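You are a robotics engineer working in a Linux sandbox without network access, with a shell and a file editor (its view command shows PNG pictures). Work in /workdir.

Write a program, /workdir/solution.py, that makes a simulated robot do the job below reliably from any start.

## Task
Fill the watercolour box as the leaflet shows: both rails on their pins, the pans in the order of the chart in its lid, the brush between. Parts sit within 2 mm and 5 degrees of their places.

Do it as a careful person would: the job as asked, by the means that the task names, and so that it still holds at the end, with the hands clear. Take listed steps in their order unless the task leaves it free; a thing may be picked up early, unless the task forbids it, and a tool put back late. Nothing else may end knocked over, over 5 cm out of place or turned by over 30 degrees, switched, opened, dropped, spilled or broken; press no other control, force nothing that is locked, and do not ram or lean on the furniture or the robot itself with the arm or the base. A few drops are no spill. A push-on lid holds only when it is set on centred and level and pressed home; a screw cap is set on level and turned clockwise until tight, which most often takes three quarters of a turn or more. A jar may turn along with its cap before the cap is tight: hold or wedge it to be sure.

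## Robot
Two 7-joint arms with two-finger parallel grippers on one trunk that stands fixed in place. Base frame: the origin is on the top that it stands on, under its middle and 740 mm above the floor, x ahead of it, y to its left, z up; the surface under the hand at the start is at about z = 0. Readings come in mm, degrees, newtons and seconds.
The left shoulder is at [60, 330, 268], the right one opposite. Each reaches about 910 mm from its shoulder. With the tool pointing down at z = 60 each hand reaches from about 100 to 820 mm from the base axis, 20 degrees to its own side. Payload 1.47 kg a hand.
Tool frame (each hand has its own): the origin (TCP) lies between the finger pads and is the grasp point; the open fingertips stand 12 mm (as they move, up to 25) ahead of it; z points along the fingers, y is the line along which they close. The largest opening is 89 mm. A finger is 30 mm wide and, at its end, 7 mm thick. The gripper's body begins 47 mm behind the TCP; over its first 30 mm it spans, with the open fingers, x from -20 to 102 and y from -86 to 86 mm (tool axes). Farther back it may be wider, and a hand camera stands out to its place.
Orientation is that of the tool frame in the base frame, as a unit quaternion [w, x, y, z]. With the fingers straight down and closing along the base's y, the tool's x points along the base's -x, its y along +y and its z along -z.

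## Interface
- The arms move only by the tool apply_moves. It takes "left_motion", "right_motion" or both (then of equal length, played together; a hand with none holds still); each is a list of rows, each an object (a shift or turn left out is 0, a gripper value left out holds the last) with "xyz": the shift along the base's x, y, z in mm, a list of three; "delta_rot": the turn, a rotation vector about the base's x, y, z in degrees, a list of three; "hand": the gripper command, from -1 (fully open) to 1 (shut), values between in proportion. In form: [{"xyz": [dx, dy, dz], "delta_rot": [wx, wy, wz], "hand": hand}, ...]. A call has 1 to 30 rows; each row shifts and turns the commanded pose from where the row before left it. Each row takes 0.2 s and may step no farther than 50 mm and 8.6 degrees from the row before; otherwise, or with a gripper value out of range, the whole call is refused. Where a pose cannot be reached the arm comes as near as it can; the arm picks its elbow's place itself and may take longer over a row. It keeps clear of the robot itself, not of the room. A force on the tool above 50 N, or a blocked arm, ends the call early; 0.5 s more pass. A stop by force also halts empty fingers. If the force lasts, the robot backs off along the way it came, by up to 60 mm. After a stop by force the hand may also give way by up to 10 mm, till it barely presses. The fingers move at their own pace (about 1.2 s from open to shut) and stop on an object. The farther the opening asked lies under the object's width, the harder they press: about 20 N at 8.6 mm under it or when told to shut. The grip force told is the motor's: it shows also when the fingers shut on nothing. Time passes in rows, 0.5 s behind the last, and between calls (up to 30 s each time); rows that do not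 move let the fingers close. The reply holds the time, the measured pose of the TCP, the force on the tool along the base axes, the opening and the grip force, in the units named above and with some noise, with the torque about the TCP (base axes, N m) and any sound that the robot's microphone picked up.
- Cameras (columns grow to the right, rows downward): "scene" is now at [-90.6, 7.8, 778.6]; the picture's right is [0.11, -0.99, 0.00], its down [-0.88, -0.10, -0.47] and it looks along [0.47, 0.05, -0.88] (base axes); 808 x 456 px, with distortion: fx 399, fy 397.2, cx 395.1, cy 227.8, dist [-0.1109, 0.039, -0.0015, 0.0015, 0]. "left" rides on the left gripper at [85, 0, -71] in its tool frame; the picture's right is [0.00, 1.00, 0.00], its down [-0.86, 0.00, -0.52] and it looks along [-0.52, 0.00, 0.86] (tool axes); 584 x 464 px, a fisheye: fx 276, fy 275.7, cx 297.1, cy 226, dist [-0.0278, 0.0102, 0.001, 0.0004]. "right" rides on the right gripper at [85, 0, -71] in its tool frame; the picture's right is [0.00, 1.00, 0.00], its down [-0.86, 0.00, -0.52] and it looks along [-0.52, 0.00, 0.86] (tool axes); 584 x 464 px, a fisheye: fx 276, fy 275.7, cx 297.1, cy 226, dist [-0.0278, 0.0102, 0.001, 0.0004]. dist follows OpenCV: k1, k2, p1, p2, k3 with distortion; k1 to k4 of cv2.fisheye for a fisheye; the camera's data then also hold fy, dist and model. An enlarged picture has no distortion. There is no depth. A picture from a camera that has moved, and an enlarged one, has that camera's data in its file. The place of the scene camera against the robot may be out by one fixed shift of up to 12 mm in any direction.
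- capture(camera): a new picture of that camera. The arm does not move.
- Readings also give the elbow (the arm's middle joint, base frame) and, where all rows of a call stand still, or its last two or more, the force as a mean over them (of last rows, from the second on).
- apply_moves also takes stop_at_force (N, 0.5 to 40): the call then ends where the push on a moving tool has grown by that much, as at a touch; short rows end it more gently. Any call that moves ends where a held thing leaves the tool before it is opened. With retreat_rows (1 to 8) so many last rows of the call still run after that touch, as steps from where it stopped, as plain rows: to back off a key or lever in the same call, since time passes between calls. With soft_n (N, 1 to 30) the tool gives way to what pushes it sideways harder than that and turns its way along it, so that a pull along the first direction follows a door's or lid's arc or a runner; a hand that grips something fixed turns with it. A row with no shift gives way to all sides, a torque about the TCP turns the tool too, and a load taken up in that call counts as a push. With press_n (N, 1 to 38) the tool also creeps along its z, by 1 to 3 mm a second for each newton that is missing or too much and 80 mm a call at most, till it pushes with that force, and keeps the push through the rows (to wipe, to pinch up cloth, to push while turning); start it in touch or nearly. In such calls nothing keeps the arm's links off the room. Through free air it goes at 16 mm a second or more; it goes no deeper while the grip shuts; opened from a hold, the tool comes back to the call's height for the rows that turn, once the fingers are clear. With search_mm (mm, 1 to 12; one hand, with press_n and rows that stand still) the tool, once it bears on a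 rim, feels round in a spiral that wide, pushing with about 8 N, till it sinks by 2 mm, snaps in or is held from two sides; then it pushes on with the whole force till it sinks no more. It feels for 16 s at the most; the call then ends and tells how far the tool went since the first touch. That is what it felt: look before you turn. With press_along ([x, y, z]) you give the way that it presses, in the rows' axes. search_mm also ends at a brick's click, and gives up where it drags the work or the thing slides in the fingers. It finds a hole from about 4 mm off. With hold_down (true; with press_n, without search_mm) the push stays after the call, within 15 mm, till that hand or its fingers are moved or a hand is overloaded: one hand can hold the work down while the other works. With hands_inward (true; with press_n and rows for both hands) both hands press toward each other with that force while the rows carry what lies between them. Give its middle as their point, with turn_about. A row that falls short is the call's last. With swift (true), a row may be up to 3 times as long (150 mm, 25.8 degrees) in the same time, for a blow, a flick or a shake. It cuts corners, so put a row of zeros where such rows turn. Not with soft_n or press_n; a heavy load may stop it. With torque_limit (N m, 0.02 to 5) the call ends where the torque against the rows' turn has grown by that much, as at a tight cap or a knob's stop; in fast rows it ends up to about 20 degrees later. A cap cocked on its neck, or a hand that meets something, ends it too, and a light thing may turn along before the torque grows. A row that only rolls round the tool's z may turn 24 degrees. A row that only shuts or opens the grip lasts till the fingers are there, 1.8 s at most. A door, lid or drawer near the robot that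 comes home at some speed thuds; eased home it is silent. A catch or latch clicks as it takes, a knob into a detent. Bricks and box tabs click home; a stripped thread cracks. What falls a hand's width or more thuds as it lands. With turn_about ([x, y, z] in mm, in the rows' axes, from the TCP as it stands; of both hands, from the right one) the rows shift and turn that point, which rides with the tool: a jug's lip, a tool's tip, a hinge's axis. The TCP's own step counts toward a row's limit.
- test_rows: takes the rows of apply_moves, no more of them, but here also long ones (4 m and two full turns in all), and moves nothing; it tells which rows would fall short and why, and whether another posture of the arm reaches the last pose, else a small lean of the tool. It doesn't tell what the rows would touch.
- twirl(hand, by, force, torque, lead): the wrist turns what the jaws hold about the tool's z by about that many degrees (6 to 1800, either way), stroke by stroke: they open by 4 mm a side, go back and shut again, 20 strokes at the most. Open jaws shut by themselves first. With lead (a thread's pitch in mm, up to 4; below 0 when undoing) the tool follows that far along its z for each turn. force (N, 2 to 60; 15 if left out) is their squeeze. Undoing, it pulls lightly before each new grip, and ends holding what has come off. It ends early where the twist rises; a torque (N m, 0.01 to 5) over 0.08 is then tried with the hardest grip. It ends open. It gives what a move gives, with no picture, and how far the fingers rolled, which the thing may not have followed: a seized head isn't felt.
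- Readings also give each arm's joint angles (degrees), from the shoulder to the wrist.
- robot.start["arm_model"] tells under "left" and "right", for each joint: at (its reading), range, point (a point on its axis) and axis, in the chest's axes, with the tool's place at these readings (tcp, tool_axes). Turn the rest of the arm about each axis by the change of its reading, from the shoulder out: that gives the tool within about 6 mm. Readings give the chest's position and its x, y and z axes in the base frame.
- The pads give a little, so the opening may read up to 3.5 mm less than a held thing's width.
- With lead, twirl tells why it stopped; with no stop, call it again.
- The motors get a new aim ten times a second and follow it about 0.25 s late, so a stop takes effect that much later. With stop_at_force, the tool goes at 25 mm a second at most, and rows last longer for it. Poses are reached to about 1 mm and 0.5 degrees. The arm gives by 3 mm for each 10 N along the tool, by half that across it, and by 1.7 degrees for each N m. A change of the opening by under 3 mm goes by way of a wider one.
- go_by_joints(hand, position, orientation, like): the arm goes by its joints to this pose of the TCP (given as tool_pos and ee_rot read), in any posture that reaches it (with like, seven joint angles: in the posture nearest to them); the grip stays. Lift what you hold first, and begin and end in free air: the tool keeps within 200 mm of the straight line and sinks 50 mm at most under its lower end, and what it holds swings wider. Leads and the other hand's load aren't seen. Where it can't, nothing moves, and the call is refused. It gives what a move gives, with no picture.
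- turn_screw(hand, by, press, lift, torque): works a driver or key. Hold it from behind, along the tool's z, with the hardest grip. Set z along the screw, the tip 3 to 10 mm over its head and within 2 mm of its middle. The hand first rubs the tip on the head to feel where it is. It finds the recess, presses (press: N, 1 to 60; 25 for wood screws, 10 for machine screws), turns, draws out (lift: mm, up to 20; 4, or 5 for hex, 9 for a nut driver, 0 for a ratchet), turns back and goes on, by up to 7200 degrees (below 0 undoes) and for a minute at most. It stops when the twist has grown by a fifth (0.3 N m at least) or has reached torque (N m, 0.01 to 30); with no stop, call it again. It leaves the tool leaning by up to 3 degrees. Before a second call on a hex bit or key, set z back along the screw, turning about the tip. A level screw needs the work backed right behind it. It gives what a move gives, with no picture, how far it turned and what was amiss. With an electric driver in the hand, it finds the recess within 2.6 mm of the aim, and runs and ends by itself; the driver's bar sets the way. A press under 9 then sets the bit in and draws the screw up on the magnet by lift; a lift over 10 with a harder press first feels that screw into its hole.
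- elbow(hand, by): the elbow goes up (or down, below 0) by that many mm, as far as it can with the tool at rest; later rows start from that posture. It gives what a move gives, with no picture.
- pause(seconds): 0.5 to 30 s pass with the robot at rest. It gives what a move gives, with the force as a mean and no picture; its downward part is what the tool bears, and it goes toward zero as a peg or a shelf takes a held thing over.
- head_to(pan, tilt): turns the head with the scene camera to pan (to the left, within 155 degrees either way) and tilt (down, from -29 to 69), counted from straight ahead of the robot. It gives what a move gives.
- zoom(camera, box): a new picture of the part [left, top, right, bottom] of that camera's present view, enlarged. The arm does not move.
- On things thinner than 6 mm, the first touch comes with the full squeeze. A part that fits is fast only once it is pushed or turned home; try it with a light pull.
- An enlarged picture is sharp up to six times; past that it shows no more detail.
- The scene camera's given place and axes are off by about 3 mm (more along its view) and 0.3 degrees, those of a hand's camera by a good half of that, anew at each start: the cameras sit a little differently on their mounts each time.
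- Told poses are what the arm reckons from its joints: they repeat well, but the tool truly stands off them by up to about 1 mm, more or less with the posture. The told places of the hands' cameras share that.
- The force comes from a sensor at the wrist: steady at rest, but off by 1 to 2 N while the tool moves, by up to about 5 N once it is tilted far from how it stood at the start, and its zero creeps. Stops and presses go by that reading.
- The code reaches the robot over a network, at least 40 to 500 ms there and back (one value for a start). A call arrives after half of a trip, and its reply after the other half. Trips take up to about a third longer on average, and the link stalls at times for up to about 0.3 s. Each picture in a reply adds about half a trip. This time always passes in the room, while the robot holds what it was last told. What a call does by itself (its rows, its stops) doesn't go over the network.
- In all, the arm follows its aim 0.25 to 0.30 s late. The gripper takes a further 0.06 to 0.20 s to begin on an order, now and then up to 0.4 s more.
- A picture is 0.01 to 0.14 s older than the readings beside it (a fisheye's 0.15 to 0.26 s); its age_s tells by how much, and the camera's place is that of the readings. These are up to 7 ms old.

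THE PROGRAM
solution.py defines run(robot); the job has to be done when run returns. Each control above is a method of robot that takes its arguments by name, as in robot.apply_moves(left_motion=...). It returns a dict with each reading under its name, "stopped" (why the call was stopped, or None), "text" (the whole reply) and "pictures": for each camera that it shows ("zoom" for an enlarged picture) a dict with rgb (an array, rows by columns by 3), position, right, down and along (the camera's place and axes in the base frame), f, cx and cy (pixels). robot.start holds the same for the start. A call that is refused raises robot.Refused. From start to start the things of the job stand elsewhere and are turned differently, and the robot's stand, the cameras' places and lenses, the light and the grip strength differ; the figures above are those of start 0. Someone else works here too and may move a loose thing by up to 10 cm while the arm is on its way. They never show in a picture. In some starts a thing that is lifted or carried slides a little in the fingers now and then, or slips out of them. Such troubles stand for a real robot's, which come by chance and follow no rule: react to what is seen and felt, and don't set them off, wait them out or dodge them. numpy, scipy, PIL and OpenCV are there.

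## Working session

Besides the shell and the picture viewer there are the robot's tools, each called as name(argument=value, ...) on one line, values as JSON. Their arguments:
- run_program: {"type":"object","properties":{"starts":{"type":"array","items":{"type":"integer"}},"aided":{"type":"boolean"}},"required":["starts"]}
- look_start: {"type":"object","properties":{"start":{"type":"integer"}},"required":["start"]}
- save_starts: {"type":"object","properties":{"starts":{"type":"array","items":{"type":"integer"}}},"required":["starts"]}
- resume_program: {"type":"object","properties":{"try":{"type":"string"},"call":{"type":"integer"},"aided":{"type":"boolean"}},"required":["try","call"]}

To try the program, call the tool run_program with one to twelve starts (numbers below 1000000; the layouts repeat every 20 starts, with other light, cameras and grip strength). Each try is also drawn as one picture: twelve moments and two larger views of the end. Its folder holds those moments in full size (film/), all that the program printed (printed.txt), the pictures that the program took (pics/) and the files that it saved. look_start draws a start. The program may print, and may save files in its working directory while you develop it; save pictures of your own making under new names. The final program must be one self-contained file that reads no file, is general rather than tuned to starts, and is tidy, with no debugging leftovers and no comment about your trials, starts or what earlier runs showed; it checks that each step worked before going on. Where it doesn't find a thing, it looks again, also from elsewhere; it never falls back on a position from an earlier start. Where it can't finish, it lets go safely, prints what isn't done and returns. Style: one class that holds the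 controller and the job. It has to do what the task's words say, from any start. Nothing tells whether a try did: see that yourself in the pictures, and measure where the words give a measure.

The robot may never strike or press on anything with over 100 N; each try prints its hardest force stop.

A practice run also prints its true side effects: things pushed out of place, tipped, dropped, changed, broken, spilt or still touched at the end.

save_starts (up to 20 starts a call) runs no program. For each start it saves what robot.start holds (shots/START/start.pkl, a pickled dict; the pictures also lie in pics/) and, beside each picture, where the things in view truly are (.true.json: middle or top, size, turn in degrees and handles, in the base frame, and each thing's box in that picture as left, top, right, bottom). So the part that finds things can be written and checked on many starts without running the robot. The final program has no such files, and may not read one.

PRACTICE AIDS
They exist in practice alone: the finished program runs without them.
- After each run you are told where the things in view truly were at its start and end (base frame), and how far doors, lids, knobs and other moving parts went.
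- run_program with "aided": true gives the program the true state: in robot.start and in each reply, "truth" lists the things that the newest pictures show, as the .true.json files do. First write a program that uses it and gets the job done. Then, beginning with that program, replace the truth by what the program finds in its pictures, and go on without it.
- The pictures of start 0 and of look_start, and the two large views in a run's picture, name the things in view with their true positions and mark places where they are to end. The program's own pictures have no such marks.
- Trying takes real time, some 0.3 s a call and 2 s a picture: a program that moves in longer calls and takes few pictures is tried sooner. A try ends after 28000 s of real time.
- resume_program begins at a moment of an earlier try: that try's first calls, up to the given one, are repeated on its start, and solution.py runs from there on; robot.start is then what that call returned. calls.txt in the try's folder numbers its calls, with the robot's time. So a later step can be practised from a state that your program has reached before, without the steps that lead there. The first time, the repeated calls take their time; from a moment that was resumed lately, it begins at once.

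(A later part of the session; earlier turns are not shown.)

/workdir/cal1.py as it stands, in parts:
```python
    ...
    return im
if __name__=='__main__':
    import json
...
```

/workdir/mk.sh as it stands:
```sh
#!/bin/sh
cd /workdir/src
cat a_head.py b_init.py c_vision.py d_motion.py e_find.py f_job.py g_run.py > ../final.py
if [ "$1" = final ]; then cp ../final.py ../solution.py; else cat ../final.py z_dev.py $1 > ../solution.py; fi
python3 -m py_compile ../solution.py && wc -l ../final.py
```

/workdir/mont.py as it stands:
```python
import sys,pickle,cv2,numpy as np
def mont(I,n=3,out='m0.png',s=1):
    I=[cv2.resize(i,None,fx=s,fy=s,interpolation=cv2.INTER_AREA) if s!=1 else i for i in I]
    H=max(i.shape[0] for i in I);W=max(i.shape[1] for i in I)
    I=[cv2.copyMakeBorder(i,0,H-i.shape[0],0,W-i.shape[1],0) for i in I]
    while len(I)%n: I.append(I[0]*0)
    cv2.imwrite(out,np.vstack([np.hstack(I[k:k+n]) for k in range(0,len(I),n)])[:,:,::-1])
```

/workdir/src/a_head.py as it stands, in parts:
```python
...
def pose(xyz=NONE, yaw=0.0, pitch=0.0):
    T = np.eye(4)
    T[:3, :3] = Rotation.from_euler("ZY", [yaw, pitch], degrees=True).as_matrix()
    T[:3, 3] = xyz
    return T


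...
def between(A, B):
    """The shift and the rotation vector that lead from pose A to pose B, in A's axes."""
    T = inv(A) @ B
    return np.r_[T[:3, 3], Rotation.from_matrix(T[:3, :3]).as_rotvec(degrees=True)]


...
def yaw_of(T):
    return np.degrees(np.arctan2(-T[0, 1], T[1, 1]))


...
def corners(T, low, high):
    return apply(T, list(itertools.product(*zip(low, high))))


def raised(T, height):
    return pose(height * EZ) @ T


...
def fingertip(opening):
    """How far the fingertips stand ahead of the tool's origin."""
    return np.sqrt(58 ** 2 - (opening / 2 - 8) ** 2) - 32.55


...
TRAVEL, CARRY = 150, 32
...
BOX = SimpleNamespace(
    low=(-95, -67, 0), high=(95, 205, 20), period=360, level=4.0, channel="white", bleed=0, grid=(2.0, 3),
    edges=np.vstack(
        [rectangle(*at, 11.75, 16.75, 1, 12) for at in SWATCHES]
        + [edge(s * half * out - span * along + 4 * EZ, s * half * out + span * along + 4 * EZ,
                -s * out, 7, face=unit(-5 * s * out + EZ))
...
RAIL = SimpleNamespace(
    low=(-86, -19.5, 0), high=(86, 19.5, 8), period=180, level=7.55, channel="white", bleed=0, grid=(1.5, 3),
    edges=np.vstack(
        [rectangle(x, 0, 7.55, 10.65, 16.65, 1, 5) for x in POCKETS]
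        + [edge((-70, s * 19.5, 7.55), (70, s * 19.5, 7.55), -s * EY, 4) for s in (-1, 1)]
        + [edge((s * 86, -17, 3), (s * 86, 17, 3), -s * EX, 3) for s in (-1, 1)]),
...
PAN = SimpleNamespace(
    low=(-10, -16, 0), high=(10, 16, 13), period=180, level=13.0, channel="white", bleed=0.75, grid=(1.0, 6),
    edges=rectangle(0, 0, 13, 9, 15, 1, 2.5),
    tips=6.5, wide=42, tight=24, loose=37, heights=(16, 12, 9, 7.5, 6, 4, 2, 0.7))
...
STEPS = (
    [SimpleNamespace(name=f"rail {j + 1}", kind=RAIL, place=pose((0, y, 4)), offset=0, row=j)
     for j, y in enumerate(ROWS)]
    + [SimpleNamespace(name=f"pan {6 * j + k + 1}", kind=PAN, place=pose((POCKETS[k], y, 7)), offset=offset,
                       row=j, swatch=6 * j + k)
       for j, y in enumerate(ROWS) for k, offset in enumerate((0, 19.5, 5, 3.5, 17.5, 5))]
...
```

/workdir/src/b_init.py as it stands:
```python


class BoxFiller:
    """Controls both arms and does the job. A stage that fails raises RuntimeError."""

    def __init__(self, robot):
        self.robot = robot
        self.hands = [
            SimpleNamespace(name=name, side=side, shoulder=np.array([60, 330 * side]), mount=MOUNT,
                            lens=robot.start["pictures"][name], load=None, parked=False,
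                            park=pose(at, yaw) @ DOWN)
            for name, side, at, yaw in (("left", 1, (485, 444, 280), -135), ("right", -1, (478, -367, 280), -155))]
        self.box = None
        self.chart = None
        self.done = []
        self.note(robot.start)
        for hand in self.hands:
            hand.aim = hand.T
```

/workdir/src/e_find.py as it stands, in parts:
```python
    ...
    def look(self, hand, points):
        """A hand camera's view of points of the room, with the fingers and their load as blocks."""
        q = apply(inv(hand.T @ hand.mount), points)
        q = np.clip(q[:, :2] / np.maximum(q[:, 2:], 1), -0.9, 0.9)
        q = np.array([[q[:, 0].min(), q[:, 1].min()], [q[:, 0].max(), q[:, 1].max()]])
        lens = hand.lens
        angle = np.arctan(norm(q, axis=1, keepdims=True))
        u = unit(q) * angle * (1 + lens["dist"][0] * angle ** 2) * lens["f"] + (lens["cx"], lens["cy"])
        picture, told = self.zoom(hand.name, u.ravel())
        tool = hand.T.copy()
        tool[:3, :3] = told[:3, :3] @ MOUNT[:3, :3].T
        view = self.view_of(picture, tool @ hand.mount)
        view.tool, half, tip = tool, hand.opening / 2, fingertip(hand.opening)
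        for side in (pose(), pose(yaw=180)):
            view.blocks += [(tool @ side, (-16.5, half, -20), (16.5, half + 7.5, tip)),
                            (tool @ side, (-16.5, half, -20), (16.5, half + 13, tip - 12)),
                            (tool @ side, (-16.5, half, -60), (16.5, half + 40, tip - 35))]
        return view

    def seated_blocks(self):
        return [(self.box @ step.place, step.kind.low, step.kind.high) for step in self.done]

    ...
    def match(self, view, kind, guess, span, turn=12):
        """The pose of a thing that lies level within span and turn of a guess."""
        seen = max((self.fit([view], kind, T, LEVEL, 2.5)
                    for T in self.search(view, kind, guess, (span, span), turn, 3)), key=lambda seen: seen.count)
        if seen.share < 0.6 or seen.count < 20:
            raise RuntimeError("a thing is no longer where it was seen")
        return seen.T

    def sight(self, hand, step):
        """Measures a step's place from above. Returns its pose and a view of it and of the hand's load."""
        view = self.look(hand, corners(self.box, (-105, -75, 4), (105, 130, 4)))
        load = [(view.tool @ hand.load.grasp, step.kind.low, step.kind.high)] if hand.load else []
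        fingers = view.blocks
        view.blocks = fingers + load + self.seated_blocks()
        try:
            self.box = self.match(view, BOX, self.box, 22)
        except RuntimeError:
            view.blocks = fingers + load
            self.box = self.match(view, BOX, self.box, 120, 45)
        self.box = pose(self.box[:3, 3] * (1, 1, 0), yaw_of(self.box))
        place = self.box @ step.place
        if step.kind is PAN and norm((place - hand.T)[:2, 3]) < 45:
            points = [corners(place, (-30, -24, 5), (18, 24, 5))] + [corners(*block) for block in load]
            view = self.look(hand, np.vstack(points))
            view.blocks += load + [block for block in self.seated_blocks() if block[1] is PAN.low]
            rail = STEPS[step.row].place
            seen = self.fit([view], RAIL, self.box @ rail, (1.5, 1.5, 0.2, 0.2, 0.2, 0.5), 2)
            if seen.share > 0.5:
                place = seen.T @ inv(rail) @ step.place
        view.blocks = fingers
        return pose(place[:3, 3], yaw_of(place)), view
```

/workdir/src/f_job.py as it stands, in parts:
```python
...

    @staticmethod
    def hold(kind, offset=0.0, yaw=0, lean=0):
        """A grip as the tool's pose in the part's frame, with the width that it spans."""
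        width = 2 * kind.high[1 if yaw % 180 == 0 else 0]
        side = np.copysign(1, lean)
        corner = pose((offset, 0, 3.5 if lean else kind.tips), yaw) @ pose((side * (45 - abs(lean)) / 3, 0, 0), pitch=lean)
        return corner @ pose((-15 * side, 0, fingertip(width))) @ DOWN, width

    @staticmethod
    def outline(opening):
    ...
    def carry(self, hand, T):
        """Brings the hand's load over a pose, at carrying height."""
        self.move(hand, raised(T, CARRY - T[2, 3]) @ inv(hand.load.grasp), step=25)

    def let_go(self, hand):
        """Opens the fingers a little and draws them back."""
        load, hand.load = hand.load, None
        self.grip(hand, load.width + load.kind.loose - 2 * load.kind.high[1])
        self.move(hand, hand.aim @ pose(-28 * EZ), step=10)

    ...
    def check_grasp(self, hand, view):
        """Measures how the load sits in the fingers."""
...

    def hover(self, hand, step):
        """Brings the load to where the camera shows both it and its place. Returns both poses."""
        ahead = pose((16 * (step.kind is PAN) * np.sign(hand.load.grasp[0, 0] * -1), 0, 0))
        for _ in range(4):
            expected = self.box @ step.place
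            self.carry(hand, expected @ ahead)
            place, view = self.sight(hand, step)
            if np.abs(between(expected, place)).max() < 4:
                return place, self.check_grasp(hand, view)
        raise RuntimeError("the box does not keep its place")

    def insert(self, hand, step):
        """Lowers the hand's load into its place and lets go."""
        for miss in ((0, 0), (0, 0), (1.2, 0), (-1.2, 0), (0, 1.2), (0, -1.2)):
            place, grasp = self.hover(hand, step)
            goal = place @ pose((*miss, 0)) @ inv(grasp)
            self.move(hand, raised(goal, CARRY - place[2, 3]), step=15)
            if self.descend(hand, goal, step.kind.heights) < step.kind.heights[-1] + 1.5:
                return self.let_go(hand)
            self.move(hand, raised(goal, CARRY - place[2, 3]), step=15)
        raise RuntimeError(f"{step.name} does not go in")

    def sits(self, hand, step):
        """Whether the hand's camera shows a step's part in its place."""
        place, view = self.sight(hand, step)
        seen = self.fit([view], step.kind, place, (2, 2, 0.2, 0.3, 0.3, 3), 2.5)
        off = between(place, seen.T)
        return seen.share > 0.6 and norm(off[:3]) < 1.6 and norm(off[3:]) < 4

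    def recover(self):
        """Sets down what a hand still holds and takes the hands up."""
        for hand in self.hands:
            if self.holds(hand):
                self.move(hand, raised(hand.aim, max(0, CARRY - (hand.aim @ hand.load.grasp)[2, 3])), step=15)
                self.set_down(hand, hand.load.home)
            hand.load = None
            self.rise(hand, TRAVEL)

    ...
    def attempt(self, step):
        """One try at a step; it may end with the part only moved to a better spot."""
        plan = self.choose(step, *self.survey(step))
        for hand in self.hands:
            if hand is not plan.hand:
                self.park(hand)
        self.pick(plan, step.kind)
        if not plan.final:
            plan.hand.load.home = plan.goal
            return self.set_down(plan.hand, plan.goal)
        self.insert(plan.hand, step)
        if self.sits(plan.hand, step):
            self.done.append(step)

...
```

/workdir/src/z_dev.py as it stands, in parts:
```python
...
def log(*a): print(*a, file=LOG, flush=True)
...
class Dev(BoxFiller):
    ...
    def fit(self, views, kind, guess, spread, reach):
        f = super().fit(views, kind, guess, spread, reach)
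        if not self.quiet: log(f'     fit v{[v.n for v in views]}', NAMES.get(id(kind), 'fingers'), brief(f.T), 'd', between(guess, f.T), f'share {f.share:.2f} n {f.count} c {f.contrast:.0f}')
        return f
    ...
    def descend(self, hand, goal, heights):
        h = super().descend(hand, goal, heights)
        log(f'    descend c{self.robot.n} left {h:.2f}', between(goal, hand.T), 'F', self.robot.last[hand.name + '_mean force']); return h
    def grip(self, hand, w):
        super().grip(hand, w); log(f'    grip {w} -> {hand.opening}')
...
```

run_program(starts=[0])

```text
start 0: the program ran to its end; ended at 1 s after 1 calls; force stops 0; side effects: none; picture: runs/014_start0/film.png
truly, at the start (base frame, mm): watercolour box middle [308.0, 77.0, 10.0], turned -101.0 degrees; pan rail middle [435.0, 263.0, 4.0], turned -90.0 degrees; pan rail middle [437.0, -171.0, 4.0], turned -93.0 degrees; yellow paint pan middle [333.0, 311.0, 7.0], turned -85.0 degrees; orange paint pan middle [358.0, -72.0, 7.0], turned -117.0 degrees; red paint pan middle [306.0, -177.0, 7.0], turned -115.0 degrees; pink paint pan middle [167.0, 141.0, 7.0], turned -117.0 degrees; purple paint pan middle [374.0, 262.0, 7.0], turned -176.0 degrees; blue paint pan middle [147.0, 19.0, 7.0], turned -78.0 degrees; teal paint pan middle [210.0, -150.0, 7.0], turned -114.0 degrees; green paint pan middle [305.0, 253.0, 7.0], turned -62.0 degrees; beige paint pan middle [224.0, 227.0, 7.0], turned -97.0 degrees; brown paint pan middle [285.0, -128.0, 7.0], turned -84.0 degrees; grey paint pan middle [280.0, 304.0, 7.0], turned -64.0 degrees; black paint pan middle [377.0, -179.0, 7.0], turned -53.0 degrees; travel brush middle [497.0, 236.0, 17.0], turned -101.0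 degrees
truly, at the end (base frame, mm): watercolour box middle [308.0, 77.0, 10.0], turned -101.0 degrees; pan rail middle [435.0, 263.0, 4.0], turned -90.0 degrees; pan rail middle [437.0, -171.0, 4.0], turned -93.0 degrees; yellow paint pan middle [333.0, 311.0, 7.0], turned -85.0 degrees; orange paint pan middle [358.0, -72.0, 7.0], turned -117.0 degrees; red paint pan middle [306.0, -177.0, 7.0], turned -115.0 degrees; pink paint pan middle [167.0, 141.0, 7.0], turned -117.0 degrees; purple paint pan middle [374.0, 262.0, 7.0], turned -176.0 degrees; blue paint pan middle [147.0, 19.0, 7.0], turned -78.0 degrees; teal paint pan middle [210.0, -150.0, 7.0], turned -114.0 degrees; green paint pan middle [305.0, 253.0, 7.0], turned -62.0 degrees; beige paint pan middle [224.0, 227.0, 7.0], turned -97.0 degrees; brown paint pan middle [285.0, -128.0, 7.0], turned -84.0 degrees; grey paint pan middle [280.0, 304.0, 7.0], turned -64.0 degrees; black paint pan middle [377.0, -179.0, 7.0], turned -53.0 degrees; travel brush middle [497.0, 236.0, 17.0], turned -101.0 degrees
Traceback (most recent call last):
  File "solution.py", line 822, in run
    try: d.work()
         ~~~~~~^^
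  File "solution.py", line 733, in work
    self.head = self.robot.head_to(pan=0, tilt=62)["pictures"]["scene"]
                ~~~~~~~~~~~~~~~~~~~~~~~~~~~~~~~~~~~~~~~~~~~~~~^^^^^^^^^
KeyError: 'scene'

calls 1 real 1 done 0
```

```bash
cd /workdir/src; python3 - <<'E'
s=open('f_job.py').read()
s=s.replace('''        self.head = self.robot.head_to(pan=0, tilt=62)["pictures"]["scene"]
''','''        self.robot.head_to(pan=0, tilt=62)
        self.head = self.robot.capture(camera="scene")["pictures"]["scene"]
''')
open('f_job.py','w').write(s)
E
../mk.sh
```

```text
756 ../final.py
```

run_program(starts=[0])

```text
start 0: the program ran to its end; ended at 475 s after 296 calls; force stops 0; side effects: none; picture: runs/015_start0/film.png
truly, at the start (base frame, mm): watercolour box middle [308.0, 77.0, 10.0], turned -101.0 degrees; pan rail middle [435.0, 263.0, 4.0], turned -90.0 degrees; pan rail middle [437.0, -171.0, 4.0], turned -93.0 degrees; yellow paint pan middle [333.0, 311.0, 7.0], turned -85.0 degrees; orange paint pan middle [358.0, -72.0, 7.0], turned -117.0 degrees; red paint pan middle [306.0, -177.0, 7.0], turned -115.0 degrees; pink paint pan middle [167.0, 141.0, 7.0], turned -117.0 degrees; purple paint pan middle [374.0, 262.0, 7.0], turned -176.0 degrees; blue paint pan middle [147.0, 19.0, 7.0], turned -78.0 degrees; teal paint pan middle [210.0, -150.0, 7.0], turned -114.0 degrees; green paint pan middle [305.0, 253.0, 7.0], turned -62.0 degrees; beige paint pan middle [224.0, 227.0, 7.0], turned -97.0 degrees; brown paint pan middle [285.0, -128.0, 7.0], turned -84.0 degrees; grey paint pan middle [280.0, 304.0, 7.0], turned -64.0 degrees; black paint pan middle [377.0, -179.0, 7.0], turned -53.0 degrees; travel brush middle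 [497.0, 236.0, 17.0], turned -101.0 degrees
truly, at the end (base frame, mm): watercolour box middle [308.0, 78.0, 10.0], turned -101.0 degrees; pan rail middle [337.0, 72.0, 8.0], turned -101.0 degrees; pan rail middle [279.0, 84.0, 8.0], turned -101.0 degrees; yellow paint pan middle [348.0, 130.0, 14.0], turned -101.0 degrees; orange paint pan middle [344.0, 106.0, 14.0], turned -101.0 degrees; red paint pan middle [340.0, 84.0, 14.0], turned -102.0 degrees; pink paint pan middle [335.0, 61.0, 14.0], turned -101.0 degrees; purple paint pan middle [374.0, 262.0, 7.0], turned -176.0 degrees; blue paint pan middle [147.0, 19.0, 7.0], turned -78.0 degrees; teal paint pan middle [210.0, -150.0, 7.0], turned -114.0 degrees; green paint pan middle [305.0, 253.0, 7.0], turned -62.0 degrees; beige paint pan middle [224.0, 227.0, 7.0], turned -97.0 degrees; brown paint pan middle [285.0, -128.0, 7.0], turned -84.0 degrees; grey paint pan middle [280.0, 304.0, 7.0], turned -64.0 degrees; black paint pan middle [377.0, -179.0, 7.0], turned -53.0 degrees; travel brush middle [497.0, 236.0, 17.0], turned -101.0 degrees
pan 4 does not sit, call 224
pan 4: a thing is no longer where it was seen
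pan 4: a thing is no longer where it was seen
pan 4: a thing is no longer where it was seen
pan 4: a thing is no longer where it was seen
pan 4: a thing is no longer where it was seen
pan 4: a thing is no longer where it was seen
pan 4: a thing is no longer where it was seen
Not done: pan 4
calls 296 real 417 done 5
```

```bash
cd /workdir; cut -c1-190 runs/015_start0/log.txt | head -130
```

```text
   box v0 True [ 309.73   80.55    0.   -100.5 ]
    grip 40 -> 39.6
     fit v[1] fingers [ 309.89   80.95   99.18 -100.74] d [ 0.48  0.11  0.92 -0.01  0.    0.19] share 0.98 n 41 c 81
    grip 40 -> 40.0
     fit v[2] fingers [ 309.93   80.82  100.96 -100.65] d [ 0.58  0.84 -1.06  0.01  0.   -0.06] share 1.00 n 42 c 93
== rail 1 call 21 t 28
   box v3 True [ 309.14   80.6     0.   -100.55]
   loose rail 2 [(435, 266, -90), (438, -168, 86)]
   loose pan 13 
   loose brush 1 [(497, 238, -99)]
   plan left final [435.3  266.13   0.   -90.11] grip [380.69  -9.66  27.8   99.54   0.     0.  ] goal [ 339.12   75.02    4.   -100.55] 121.86291454670413
    grip 52.0 -> 51.4
     match v4 rail [434.81 262.64  -0.23 -90.32] d [ 3.49 -0.48 -0.23  0.03  0.22 -0.2 ] share 0.66 n 131
     match v5 rail [434.85 262.19  -0.37 -90.34] d [ 0.45  0.05 -0.14 -0.03  0.03 -0.02] share 0.80 n 160
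    descend c35 left 0.27 [ 0.81  0.14 -0.27  0.08  0.24 -0.25] F [-0.15, 0.07, 0.02]
    grip 31.0 -> 38.9
     match v6 box [ 307.92   77.12   -0.36 -101.37] d [ 3.64 -0.56 -0.36 -0.15 -0.12 -0.82] share 0.96 n 96
     match v7 box [ 307.81   77.4    -0.37 -101.2 ] d [-0.25 -0.17 -0.37 -0.21 -0.21  0.17] share 0.93 n 100
     fit v[7] rail [ 337.73   71.09   31.23 -101.41] d [-0.21 -0.2  -0.1   0.04  0.17 -0.29] share 0.81 n 154 c 30
    descend c50 left 1.53 [-0.14 -0.42 -1.53 -0.09 -0.07 -0.01] F [-0.14, -0.25, -0.12]
    grip 43.0 -> 42.5
     match v8 box [ 308.24   77.53   -0.29 -101.53] d [-0.22  0.39 -0.29 -0.23 -0.24 -0.33] share 0.91 n 107
     fit v[8] rail [ 337.33   71.4     3.63 -101.29] d [ 0.2  -0.77 -0.37 -0.03  0.29  0.24] share 0.86 n 172 c 34
   sits True
== rail 2 call 53 t 73
   box v9 True [ 307.13   81.12    0.   -101.07]
   loose rail 1 [(437, -168, 86)]
   loose pan 14 
   loose brush 0 []
   plan right final [ 437.88 -168.29    0.    -93.02] grip [411.03  23.17  27.8   63.81   0.     0.  ] goal [ 277.19   86.97    4.   -101.07] 16.439311775953854
    grip 52.0 -> 52.2
     match v10 rail [ 437.34 -170.93   -0.21  -93.13] d [ 2.67 -0.4  -0.21 -0.02  0.32 -0.11] share 0.86 n 172
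     match v11 rail [ 437.37 -171.16   -0.25  -93.12] d [ 0.22  0.03 -0.03 -0.01 -0.01  0.01] share 0.94 n 189
    descend c70 left 0.35 [ 0.2   0.82 -0.35  0.    0.16 -0.12] F [-0.16, 0.1, -0.32]
    grip 31.0 -> 38.9
     match v12 box [ 308.53   78.19   -0.16 -101.22] d [ 2.6   1.94 -0.16 -0.28  0.03 -0.15] share 0.84 n 64
     fit v[12] rail [ 277.02   86.87   33.22 -100.99] d [-0.03 -0.23  0.06 -0.01  0.2  -0.08] share 0.82 n 129 c 27
    descend c83 left 1.25 [ 0.92  0.48 -1.25 -0.07  0.09 -0.19] F [-0.35, -0.19, -0.3]
    grip 43.0 -> 42.5
     match v13 box [ 308.06   78.8    -0.35 -101.23] d [-0.51 -0.58 -0.35 -0.34  0.   -0.01] share 0.99 n 86
     fit v[13] rail [ 279.28   84.74    3.64 -100.99] d [-0.23  1.11 -0.36 -0.08  0.27  0.24] share 0.79 n 157 c 21
   sits True
== pan 1 call 86 t 119
   box v14 True [ 306.53   81.55    0.   -101.11]
   loose pan 15 
   loose brush 0 []
   plan left final [333.24 313.87   0.   -85.05] grip [273.72  -3.38  31.4   98.33   0.     0.  ] goal [ 347.73  133.07    7.   -101.11] 113.28081447063164
    grip 42 -> 42.5
     match v15 pan [332.79 310.62  -0.21 -85.58] d [ 3.2  -0.74 -0.21 -0.    0.15 -0.53] share 1.00 n 32
     match v16 pan [332.92 310.56  -0.48 -85.61] d [ 0.07  0.13 -0.27 -0.    0.16 -0.03] share 1.00 n 32
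    descend c102 left 0.19 [-0.13 -0.33 -0.19 -0.01  0.16 -0.06] F [0.01, -0.38, 0.11]
    grip 24 -> 31.8
     match v17 box [ 307.69   76.52   -0.36 -101.06] d [ 4.71  2.11 -0.36 -0.4  -0.24  0.05] share 0.81 n 54
     fit v[18] rail [ 336.62   71.64    3.87 -101.27] d [-0.76 -1.17 -0.13 -0.   -0.06 -0.21] share 0.92 n 34 c 22
     fit v[18] pan [ 344.    116.66   30.97 -100.81] d [ 0.27 -0.01 -0.05  0.    0.   -0.  ] share 1.00 n 22 c 113
    descend c116 left 0.51 [ 0.01  0.33 -0.51  0.07 -0.09  0.01] F [-0.05, -0.24, -0.04]
    grip 37 -> 37.4
     match v19 box [ 307.53   77.58   -0.36 -101.58] d [-1.   -0.36 -0.36 -0.39  0.08 -0.53] share 0.81 n 52
     fit v[20] rail [ 336.62   71.85    3.99 -101.54] d [-0.23 -0.85 -0.01  0.01  0.    0.04] share 0.61 n 35 c 0
     fit v[20] pan [ 347.97  129.38    6.74 -101.53] d [-0.14 -0.39 -0.25 -0.    0.33  0.01] share 1.00 n 32 c 187
   sits True
== pan 2 call 120 t 160
   box v21 True [ 306.51   81.54    0.   -101.11]
   loose pan 14 
   loose brush 0 []
   plan right final [ 358.33  -68.87    0.   -116.59] grip [378.49  40.08  31.4   23.33   0.     0.  ] goal [ 343.2   110.11    7.   -101.11] 22.47056160042274
    grip 42 -> 42.5
     match v22 pan [ 358.45  -71.29   -0.22 -116.69] d [ 2.11  1.19 -0.22 -0.    0.13 -0.1 ] share 1.00 n 32
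     match v23 pan [ 358.42  -71.61   -0.39 -116.66] d [ 0.31  0.11 -0.17 -0.01  0.08  0.03] share 1.00 n 32
    descend c136 left -0.01 [ 0.32 -0.12  0.01  0.06 -0.1  -0.01] F [0.08, 0.04, -0.31]
    grip 24 -> 31.8
     match v24 box [ 307.6    78.87   -0.4  -101.25] d [ 2.42  1.58 -0.4  -0.24 -0.1  -0.15] share 0.95 n 105
     fit v[25] rail [ 337.05   72.92    3.94 -101.25] d [ 0.08 -0.46 -0.06  0.   -0.03  0.01] share 0.90 n 37 c 35
     fit v[25] pan [ 339.91   94.35   32.37 -101.2 ] d [-0.22 -0.   -0.09  0.01  0.17 -0.04] share 1.00 n 32 c 132
    descend c150 left 0.79 [ 0.04  0.29 -0.79 -0.02 -0.16 -0.05] F [0.32, 0.17, -0.22]
    grip 37 -> 37.4
     match v26 box [ 307.64   78.87   -0.48 -101.23] d [-0.02  0.04 -0.48 -0.28 -0.13  0.03] share 0.93 n 95
     fit v[27] rail [ 337.27   72.99    3.92 -101.2 ] d [-0.   -0.29 -0.08 -0.   -0.02  0.03] share 0.57 n 26 c 0
     fit v[27] pan [ 343.76  107.27    6.64 -101.16] d [ 0.22 -0.29 -0.26 -0.01  0.28  0.04] share 1.00 n 32 c 192
   sits True
== pan 3 call 154 t 199
   box v28 True [ 306.55   81.54    0.   -101.11]
   loose pan 13 
   loose brush 0 []
   plan left final [ 306.14 -174.04    0.   -114.94] grip [564.1  -64.37  31.4  129.43   0.     0.  ] goal [ 338.73   87.15    7.   -101.11] 120.62614766164529
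    grip 42 -> 42.5
     match v29 pan [ 305.35 -177.41   -0.2  -115.27] d [ 3.38  0.7  -0.2  -0.    0.15 -0.33] share 1.00 n 32
     match v30 pan [ 305.3  -177.56   -0.38 -115.29] d [ 0.16  0.02 -0.18  0.    0.11 -0.02] share 1.00 n 32
    descend c171 left -0.22 [ 0.04 -0.09  0.22  0.04  0.16  0.19] F [-0.36, -0.14, -0.1]
    grip 24 -> 31.8
     match v31 box [ 307.36   77.96   -0.32 -101.63] d [ 3.36  1.49 -0.32 -0.16 -0.15 -0.53] share 0.97 n 102
     fit v[32] rail [ 336.69   72.01    3.96 -101.69] d [-0.09 -0.57 -0.04  0.   -0.02 -0.06] share 0.80 n 33 c 9
     fit v[32] pan [ 335.46   70.78   32.47 -101.47] d [ 0.42  0.   -0.05  0.01  0.   -0.02] share 1.00 n 22 c 115
    descend c185 left 0.46 [-0.03 -0.04 -0.46 -0.16  0.02 -0.24] F [-0.31, -0.31, 0.02]
    grip 37 -> 37.4
     match v33 box [ 307.31   78.09   -0.44 -101.57] d [-0.12 -0.08 -0.44 -0.08 -0.11  0.07] share 0.94 n 105
     fit v[34] rail [ 336.54   70.73    4.03 -101.61] d [ 1.34 -0.39  0.03  0.    0.02 -0.04] share 0.62 n 30 c 0
     fit v[34] pan [ 339.27   83.55    6.76 -102.34] d [-1.4   0.1  -0.28 -0.    0.33 -0.73] share 1.00 n 32 c 193
   sits True
== pan 4 call 189 t 242
   box v35 True [ 306.55   81.54    0.   -101.1 ]
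   loose pan 12 
   loose brush 0 []
   plan right final [ 167.61  144.54    0.   -116.6 ] grip [483.19  77.32  31.4  -13.92   0.     0.  ] goal [ 334.23   64.19    7.   -101.1 ] 23.88980802992205
    grip 42 -> 42.5
     match v36 pan [ 167.18  142.06   -0.19 -116.49] d [ 2.41  0.73 -0.19 -0.    0.11  0.11] share 1.00 n 32
     match v37 pan [ 166.91  141.94   -0.46 -116.54] d [ 0.23 -0.19 -0.27 -0.    0.15 -0.05] share 1.00 n 32
    descend c206 left -0.14 [0.91 0.05 0.14 0.1  0.06 0.12] F [0.1, 0.3, -0.15]
    grip 24 -> 31.8
     match v38 box [ 307.47   79.29   -0.32 -101.29] d [ 2.04  1.34 -0.32 -0.16  0.04 -0.19] share 0.96 n 107
     fit v[39] rail [ 337.13   72.8     4.01 -101.21] d [ 0.55 -0.14  0.01 -0.    0.02  0.08] share 1.00 n 40 c 27
     fit v[39] pan [ 330.91   48.99   31.98 -101.13] d [ 0.05 -0.01 -0.05 -0.01 -0.    0.03] share 1.00 n 22 c 87
    descend c220 left 0.14 [-0.34 -0.   -0.14 -0.09 -0.07 -0.01] F [0.22, 0.28, -0.28]
    grip 37 -> 37.4
     match v40 box [ 307.76   78.98   -0.42 -101.27] d [ 0.24  0.34 -0.42 -0.24 -0.07  0.02] share 0.90 n 112
     fit v[41] rail [ 336.96   70.71    4.02 -101.23] d [ 2.4  -0.25  0.02 -0.01 -0.07  0.04] share 0.72 n 39 c 0
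     fit v[41] pan [ 334.92   61.27    6.77 -101.09] d [-2.04 -0.16 -0.26 -0.01  0.28  0.14] share 1.00 n 32 c 160
   sits False
== pan 4 call 224 t 288
   box v42 True [ 309.26   81.29    0.   -100.91]
   loose pan 12 
   loose brush 0 []
   plan right final [ 339.86   64.42    0.   -101.25] grip [480.43  54.47  31.4   24.28   0.     0.  ] goal [ 336.99   64.03    7.   -100.91] 24.365864604305216
    grip 42 -> 42.5
     match v43 pan [ 334.5    57.45   -0.05 -101.07] d [ 7.89 -3.9  -0.05 -0.01  0.08  0.18] share 0.81 n 26
     match v44 pan FAILED [ 334.5    57.45   -0.05 -101.07]
  TROUBLE 235 a thing is no longer where it was seen
== pan 4 call 236 t 308
   box v45 True [ 309.24   81.29    0.   -100.91]
   loose pan 12 
```

```bash
cd /workdir; cat > sv.py <<'E'
"""sv.py RUN v1 v2 ... [s=scale] [n=cols]: montage of saved views"""
import sys,pickle,glob,cv2,numpy as np
from mont import mont
def load(run):
    d=glob.glob(f'/workdir/runs/{run}*')[0]; return pickle.load(open(d+'/views.pkl','rb'))
def rgb(v): return cv2.imdecode(v['jpg'],1)[:,:,::-1].copy()
if __name__=='__main__':
    o=dict(a.split('=') for a in sys.argv[2:] if '=' in a); V=load(sys.argv[1]); I=[]
    for a in sys.argv[2:]:
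        if '=' not in a:
            im=rgb(V[int(a)]); cv2.putText(im,a,(5,25),0,.9,(255,255,0),2); I.append(im)
    mont(I,int(o.get('n',min(3,len(I)))),'/workdir/m0.png',float(o.get('s',.7)))
E
python3 sv.py 015 4 7 8 12 13 17 18 19 41
```

```text
(no output)
```

View /workdir/m0.png

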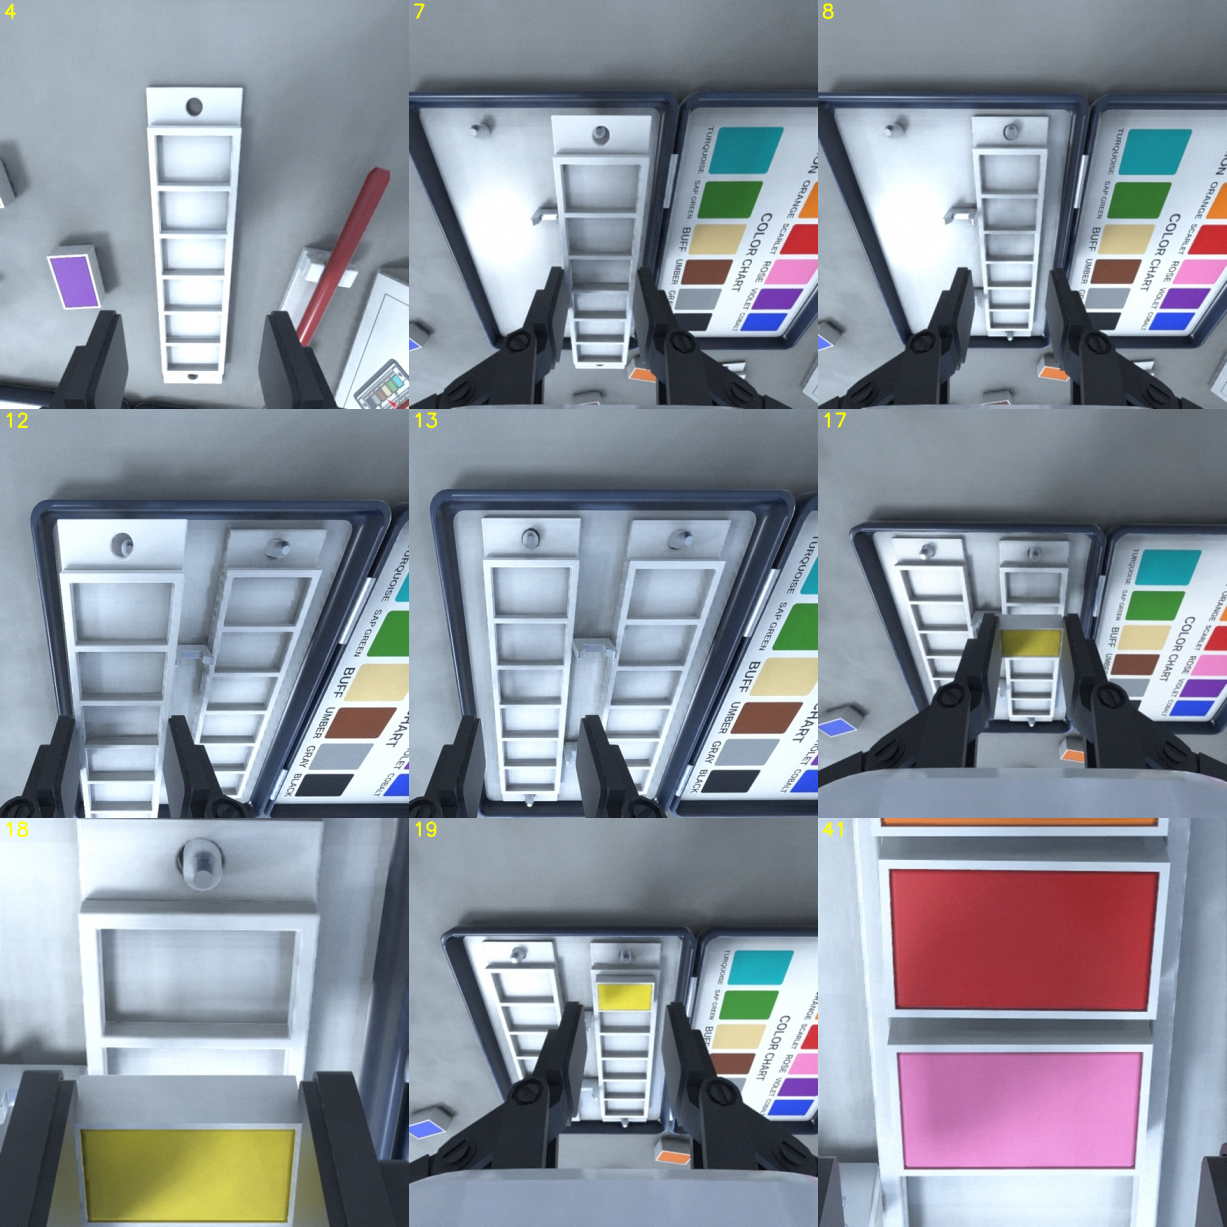

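```bash
cd /workdir/src; python3 - <<'E'
s=open('e_find.py').read()
s=s.replace('''        q = np.clip(q[:, :2] / np.maximum(q[:, 2:], 1), -0.9, 0.9)
''','''        q = np.clip(q[:, :2] / np.maximum(q[:, 2:], 1), -0.9, (0.9, 0.55))
''')
s=s.replace('''        view.tool, half, tip = tool, hand.opening / 2, fingertip(hand.opening)
''','''        view.tool, half, tip = tool, hand.opening / 2, fingertip(hand.opening)
        view.blocks.append((tool, (-20, -90, -80), (30, 90, -47)))
''')
a=s.index('    def sight(')
s=s[:a]+'''    def sight_box(self, hand):
        """Measures the box from above it. Returns the view."""
        view = self.look(hand, corners(self.box, (-105, -75, 4), (105, 130, 4)))
        cover = view.blocks + self.load_blocks(hand)
        try:
            box = self.match(self.behind(view, cover + self.seated_blocks()), BOX, self.box, 22)
        except RuntimeError:
            box = self.match(self.behind(view, cover), BOX, self.box, 120, 45)
        self.box = pose(box[:3, 3] * (1, 1, 0), yaw_of(box))
        return view

    def sight_pocket(self, hand, step):
        """Measures a pan's pocket, as its rail has play on the pins. Returns its pose and the view."""
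        place, rail = self.box @ step.place, STEPS[step.row].place
        view = self.look(hand, np.vstack([corners(place, (-30, -24, 5), (18, 24, 5)),
                                          corners(*self.load_blocks(hand)[0])]))
        pans = [block for block in self.seated_blocks() if block[1] is PAN.low]
        seen = self.fit([self.behind(view, view.blocks + self.load_blocks(hand) + pans)],
                        RAIL, self.box @ rail, (1.5, 1.5, 0.2, 0.2, 0.2, 0.5), 2)
        if seen.share > 0.5:
            place = seen.T @ inv(rail) @ step.place
        return pose(place[:3, 3], yaw_of(place)), view

'''
s=s.replace('''    def seated_blocks(self):''','''    @staticmethod
    def behind(view, blocks):
        return SimpleNamespace(**{**vars(view), "blocks": blocks})

    @staticmethod
    def load_blocks(hand):
        return [(hand.T @ hand.load.grasp, hand.load.kind.low, hand.load.kind.high)] if hand.load else []

    def seated_blocks(self):''')
open('e_find.py','w').write(s)
s=open('f_job.py').read()
a=s.index('    def hover('); b=s.index('    def recover(')
s=s[:a]+'''    def hover(self, hand, step):
        """Brings the load to where the camera shows both it and its place. Returns both poses."""
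        ahead = pose((-16 * (step.kind is PAN) * np.sign(hand.load.grasp[0, 0]), 0, 0))
        for _ in range(4):
            expected = self.box @ step.place
            self.carry(hand, expected @ ahead)
            view = self.sight_box(hand)
            place = self.box @ step.place
            if np.abs(between(expected, place)).max() < 8:
                if step.kind is PAN:
                    place, view = self.sight_pocket(hand, step)
                return place, self.check_grasp(hand, view)
        raise RuntimeError("the box does not keep its place")

    def insert(self, hand, step):
        """Lowers the hand's load into its place and lets go. Returns that place, in the box's frame."""
        for miss in ((0, 0), (0, 0), (1.2, 0), (-1.2, 0), (0, 1.2), (0, -1.2)):
            place, grasp = self.hover(hand, step)
            goal = place @ pose((*miss, 0)) @ inv(grasp)
            self.move(hand, raised(goal, CARRY - place[2, 3]), step=15)
            if self.descend(hand, goal, step.kind.heights) < step.kind.heights[-1] + 1.5:
                self.let_go(hand)
                return inv(self.box) @ place
            self.move(hand, raised(goal, CARRY - place[2, 3]), step=15)
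        raise RuntimeError(f"{step.name} does not go in")

    def sits(self, hand, kind, place):
        """Whether the hand's camera shows a part at a place in the box."""
        view = self.sight_box(hand)
        place = self.box @ place
        if kind is PAN:
            view = self.look(hand, corners(place, (-20, -22, 0), (20, 22, 13)))
        seen = self.fit([view], kind, place, (2, 2, 0.2, 0.3, 0.3, 3), 2.5)
        off = between(place, seen.T)
        return seen.share > 0.6 and norm(off[:3]) < 1.7 and norm(off[3:]) < 4

'''+s[b:]
s=s.replace('''        self.insert(plan.hand, step)
        if self.sits(plan.hand, step):
''','''        if self.sits(plan.hand, step.kind, self.insert(plan.hand, step)):
''')
open('f_job.py','w').write(s)
s=open('z_dev.py').read()
s=s.replace('''    def sits(self, hand, step):
        r = super().sits(hand, step); log('   sits', r)
        if not r: print(step.name, 'does not sit, call', self.robot.n)
''','''    def sits(self, hand, *a):
        r = super().sits(hand, *a); log('   sits', r)
        if not r: print('does not sit, call', self.robot.n)
''')
s=s.replace('''        h = super().descend(hand, goal, heights)
''','''        self.stages = []; self.goal = goal; h = super().descend(hand, goal, heights)
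        log('      stages', ' | '.join(self.stages)); self.goal = None
''')
s=s.replace('''    def grip(self, hand, w):''','''    goal = None
    def move(self, hand, goal, *a, **k):
        F = super().move(hand, goal, *a, **k)
        if self.goal is not None:
            e = between(self.goal, hand.T); c = between(self.goal, goal)
            self.stages.append('%.1f,%.1f>%.1f,%.1f,%.1f f%.1f' % (c[0], c[1], e[0], e[1], -e[2], norm(F)))
        return F
    def grip(self, hand, w):''')
open('z_dev.py','w').write(s)
E
../mk.sh
```

```text
770 ../final.py
```

run_program(starts=[1,2])

```text
start 1: the program ran to its end; ended at 638 s after 431 calls; force stops 0; side effects: none; picture: runs/016_start1/film.png
truly, at the start (base frame, mm): watercolour box middle [274.0, 62.0, 10.0], turned -89.0 degrees; pan rail middle [432.0, 276.0, 4.0], turned -91.0 degrees; pan rail middle [438.0, -147.0, 4.0], turned -80.0 degrees; yellow paint pan middle [309.0, 276.0, 7.0], turned -82.0 degrees; orange paint pan middle [368.0, -96.0, 7.0], turned -95.0 degrees; red paint pan middle [298.0, -182.0, 7.0], turned -76.0 degrees; pink paint pan middle [142.0, 122.0, 7.0], turned -152.0 degrees; purple paint pan middle [370.0, 268.0, 7.0], turned -99.0 degrees; blue paint pan middle [152.0, -11.0, 7.0], turned -57.0 degrees; teal paint pan middle [142.0, -71.0, 7.0], turned -127.0 degrees; green paint pan middle [361.0, 217.0, 7.0], turned -84.0 degrees; beige paint pan middle [184.0, 225.0, 7.0], turned -82.0 degrees; brown paint pan middle [294.0, -110.0, 7.0], turned -90.0 degrees; grey paint pan middle [120.0, 216.0, 7.0], turned -121.0 degrees; black paint pan middle [236.0, -211.0, 7.0], turned -28.0 degrees; travel brush middle [499.0, 229.0, 17.0],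 turned -81.0 degrees
truly, at the end (base frame, mm): watercolour box middle [274.0, 62.0, 10.0], turned -89.0 degrees; pan rail middle [244.0, 61.0, 8.0], turned -89.0 degrees; pan rail middle [304.0, 63.0, 8.0], turned -89.0 degrees; yellow paint pan middle [303.0, 121.0, 14.0], turned -90.0 degrees; orange paint pan middle [303.0, 97.0, 14.0], turned -89.0 degrees; red paint pan middle [303.0, 75.0, 14.0], turned -89.0 degrees; pink paint pan middle [304.0, 51.0, 14.0], turned -89.0 degrees; purple paint pan middle [304.0, 27.0, 14.0], turned -89.0 degrees; blue paint pan middle [304.0, 4.0, 14.0], turned 91.0 degrees; teal paint pan middle [142.0, -71.0, 7.0], turned -127.0 degrees; green paint pan middle [361.0, 217.0, 7.0], turned -84.0 degrees; beige paint pan middle [184.0, 225.0, 7.0], turned -82.0 degrees; brown paint pan middle [294.0, -110.0, 7.0], turned -90.0 degrees; grey paint pan middle [120.0, 216.0, 7.0], turned -121.0 degrees; black paint pan middle [236.0, -211.0, 7.0], turned -28.0 degrees; travel brush middle [499.0, 229.0, 17.0], turned -81.0 degrees
pan 3: the part has slid in the fingers
pan 6: stopped in row 3 (right hand): the force on the tool changed by as much as was asked; the commanded pose now lies on the row's line, as far along as the tool got
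does not sit, call 379
pan 6: a thing is no longer where it was seen
pan 6: a thing is no longer where it was seen
pan 6: a thing is no longer where it was seen
pan 6: a thing is no longer where it was seen
pan 6: a thing is no longer where it was seen
pan 6: a thing is no longer where it was seen
Not done: pan 6
calls 431 real 578 done 7

start 2: the program ran to its end; ended at 485 s after 247 calls; force stops 0; side effects: paintbox rail0 is still touched; picture: runs/016_start2/film.png
truly, at the start (base frame, mm): watercolour box middle [267.0, 33.0, 10.0], turned -87.0 degrees; pan rail middle [431.0, 265.0, 4.0], turned -88.0 degrees; pan rail middle [476.0, -165.0, 4.0], turned -91.0 degrees; yellow paint pan middle [318.0, 285.0, 7.0], turned -77.0 degrees; orange paint pan middle [401.0, -116.0, 7.0], turned -109.0 degrees; red paint pan middle [180.0, -178.0, 7.0], turned -94.0 degrees; pink paint pan middle [233.0, 193.0, 7.0], turned -73.0 degrees; purple paint pan middle [371.0, 303.0, 7.0], turned -160.0 degrees; blue paint pan middle [224.0, -116.0, 7.0], turned -90.0 degrees; teal paint pan middle [121.0, -73.0, 7.0], turned -75.0 degrees; green paint pan middle [288.0, 160.0, 7.0], turned -83.0 degrees; beige paint pan middle [311.0, 240.0, 7.0], turned -104.0 degrees; brown paint pan middle [304.0, -127.0, 7.0], turned -101.0 degrees; grey paint pan middle [147.0, 272.0, 7.0], turned -66.0 degrees; black paint pan middle [280.0, -221.0, 7.0], turned -81.0 degrees; travel brush middle [490.0, 280.0, 17.0], turned -95.0 degrees
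truly, at the end (base frame, mm): watercolour box middle [267.0, 33.0, 10.0], turned -87.0 degrees; pan rail middle [429.0, -390.0, 257.0], turned -155.0 degrees; pan rail middle [236.0, 32.0, 8.0], turned -87.0 degrees; yellow paint pan middle [482.0, -366.0, 262.0], turned -155.0 degrees; orange paint pan middle [401.0, -116.0, 7.0], turned -109.0 degrees; red paint pan middle [180.0, -178.0, 7.0], turned -94.0 degrees; pink paint pan middle [233.0, 193.0, 7.0], turned -73.0 degrees; purple paint pan middle [371.0, 303.0, 7.0], turned -160.0 degrees; blue paint pan middle [224.0, -116.0, 7.0], turned -90.0 degrees; teal paint pan middle [121.0, -73.0, 7.0], turned -75.0 degrees; green paint pan middle [288.0, 160.0, 7.0], turned -83.0 degrees; beige paint pan middle [311.0, 240.0, 7.0], turned -104.0 degrees; brown paint pan middle [304.0, -127.0, 7.0], turned -101.0 degrees; grey paint pan middle [147.0, 272.0, 7.0], turned -66.0 degrees; black paint pan middle [280.0, -221.0, 7.0], turned -81.0 degrees; travel brush middle [490.0, 280.0, 17.0], turned -95.0 degrees
does not sit, call 125
pan 1: the grip missed
pan 1: pan 1 is not in sight
pan 1: pan 1 is not in sight
pan 1: pan 1 is not in sight
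pan 1: pan 1 is not in sight
pan 1: pan 1 is not in sight
pan 1: pan 1 is not in sight
Not done: pan 1
calls 247 real 621 done 2
```

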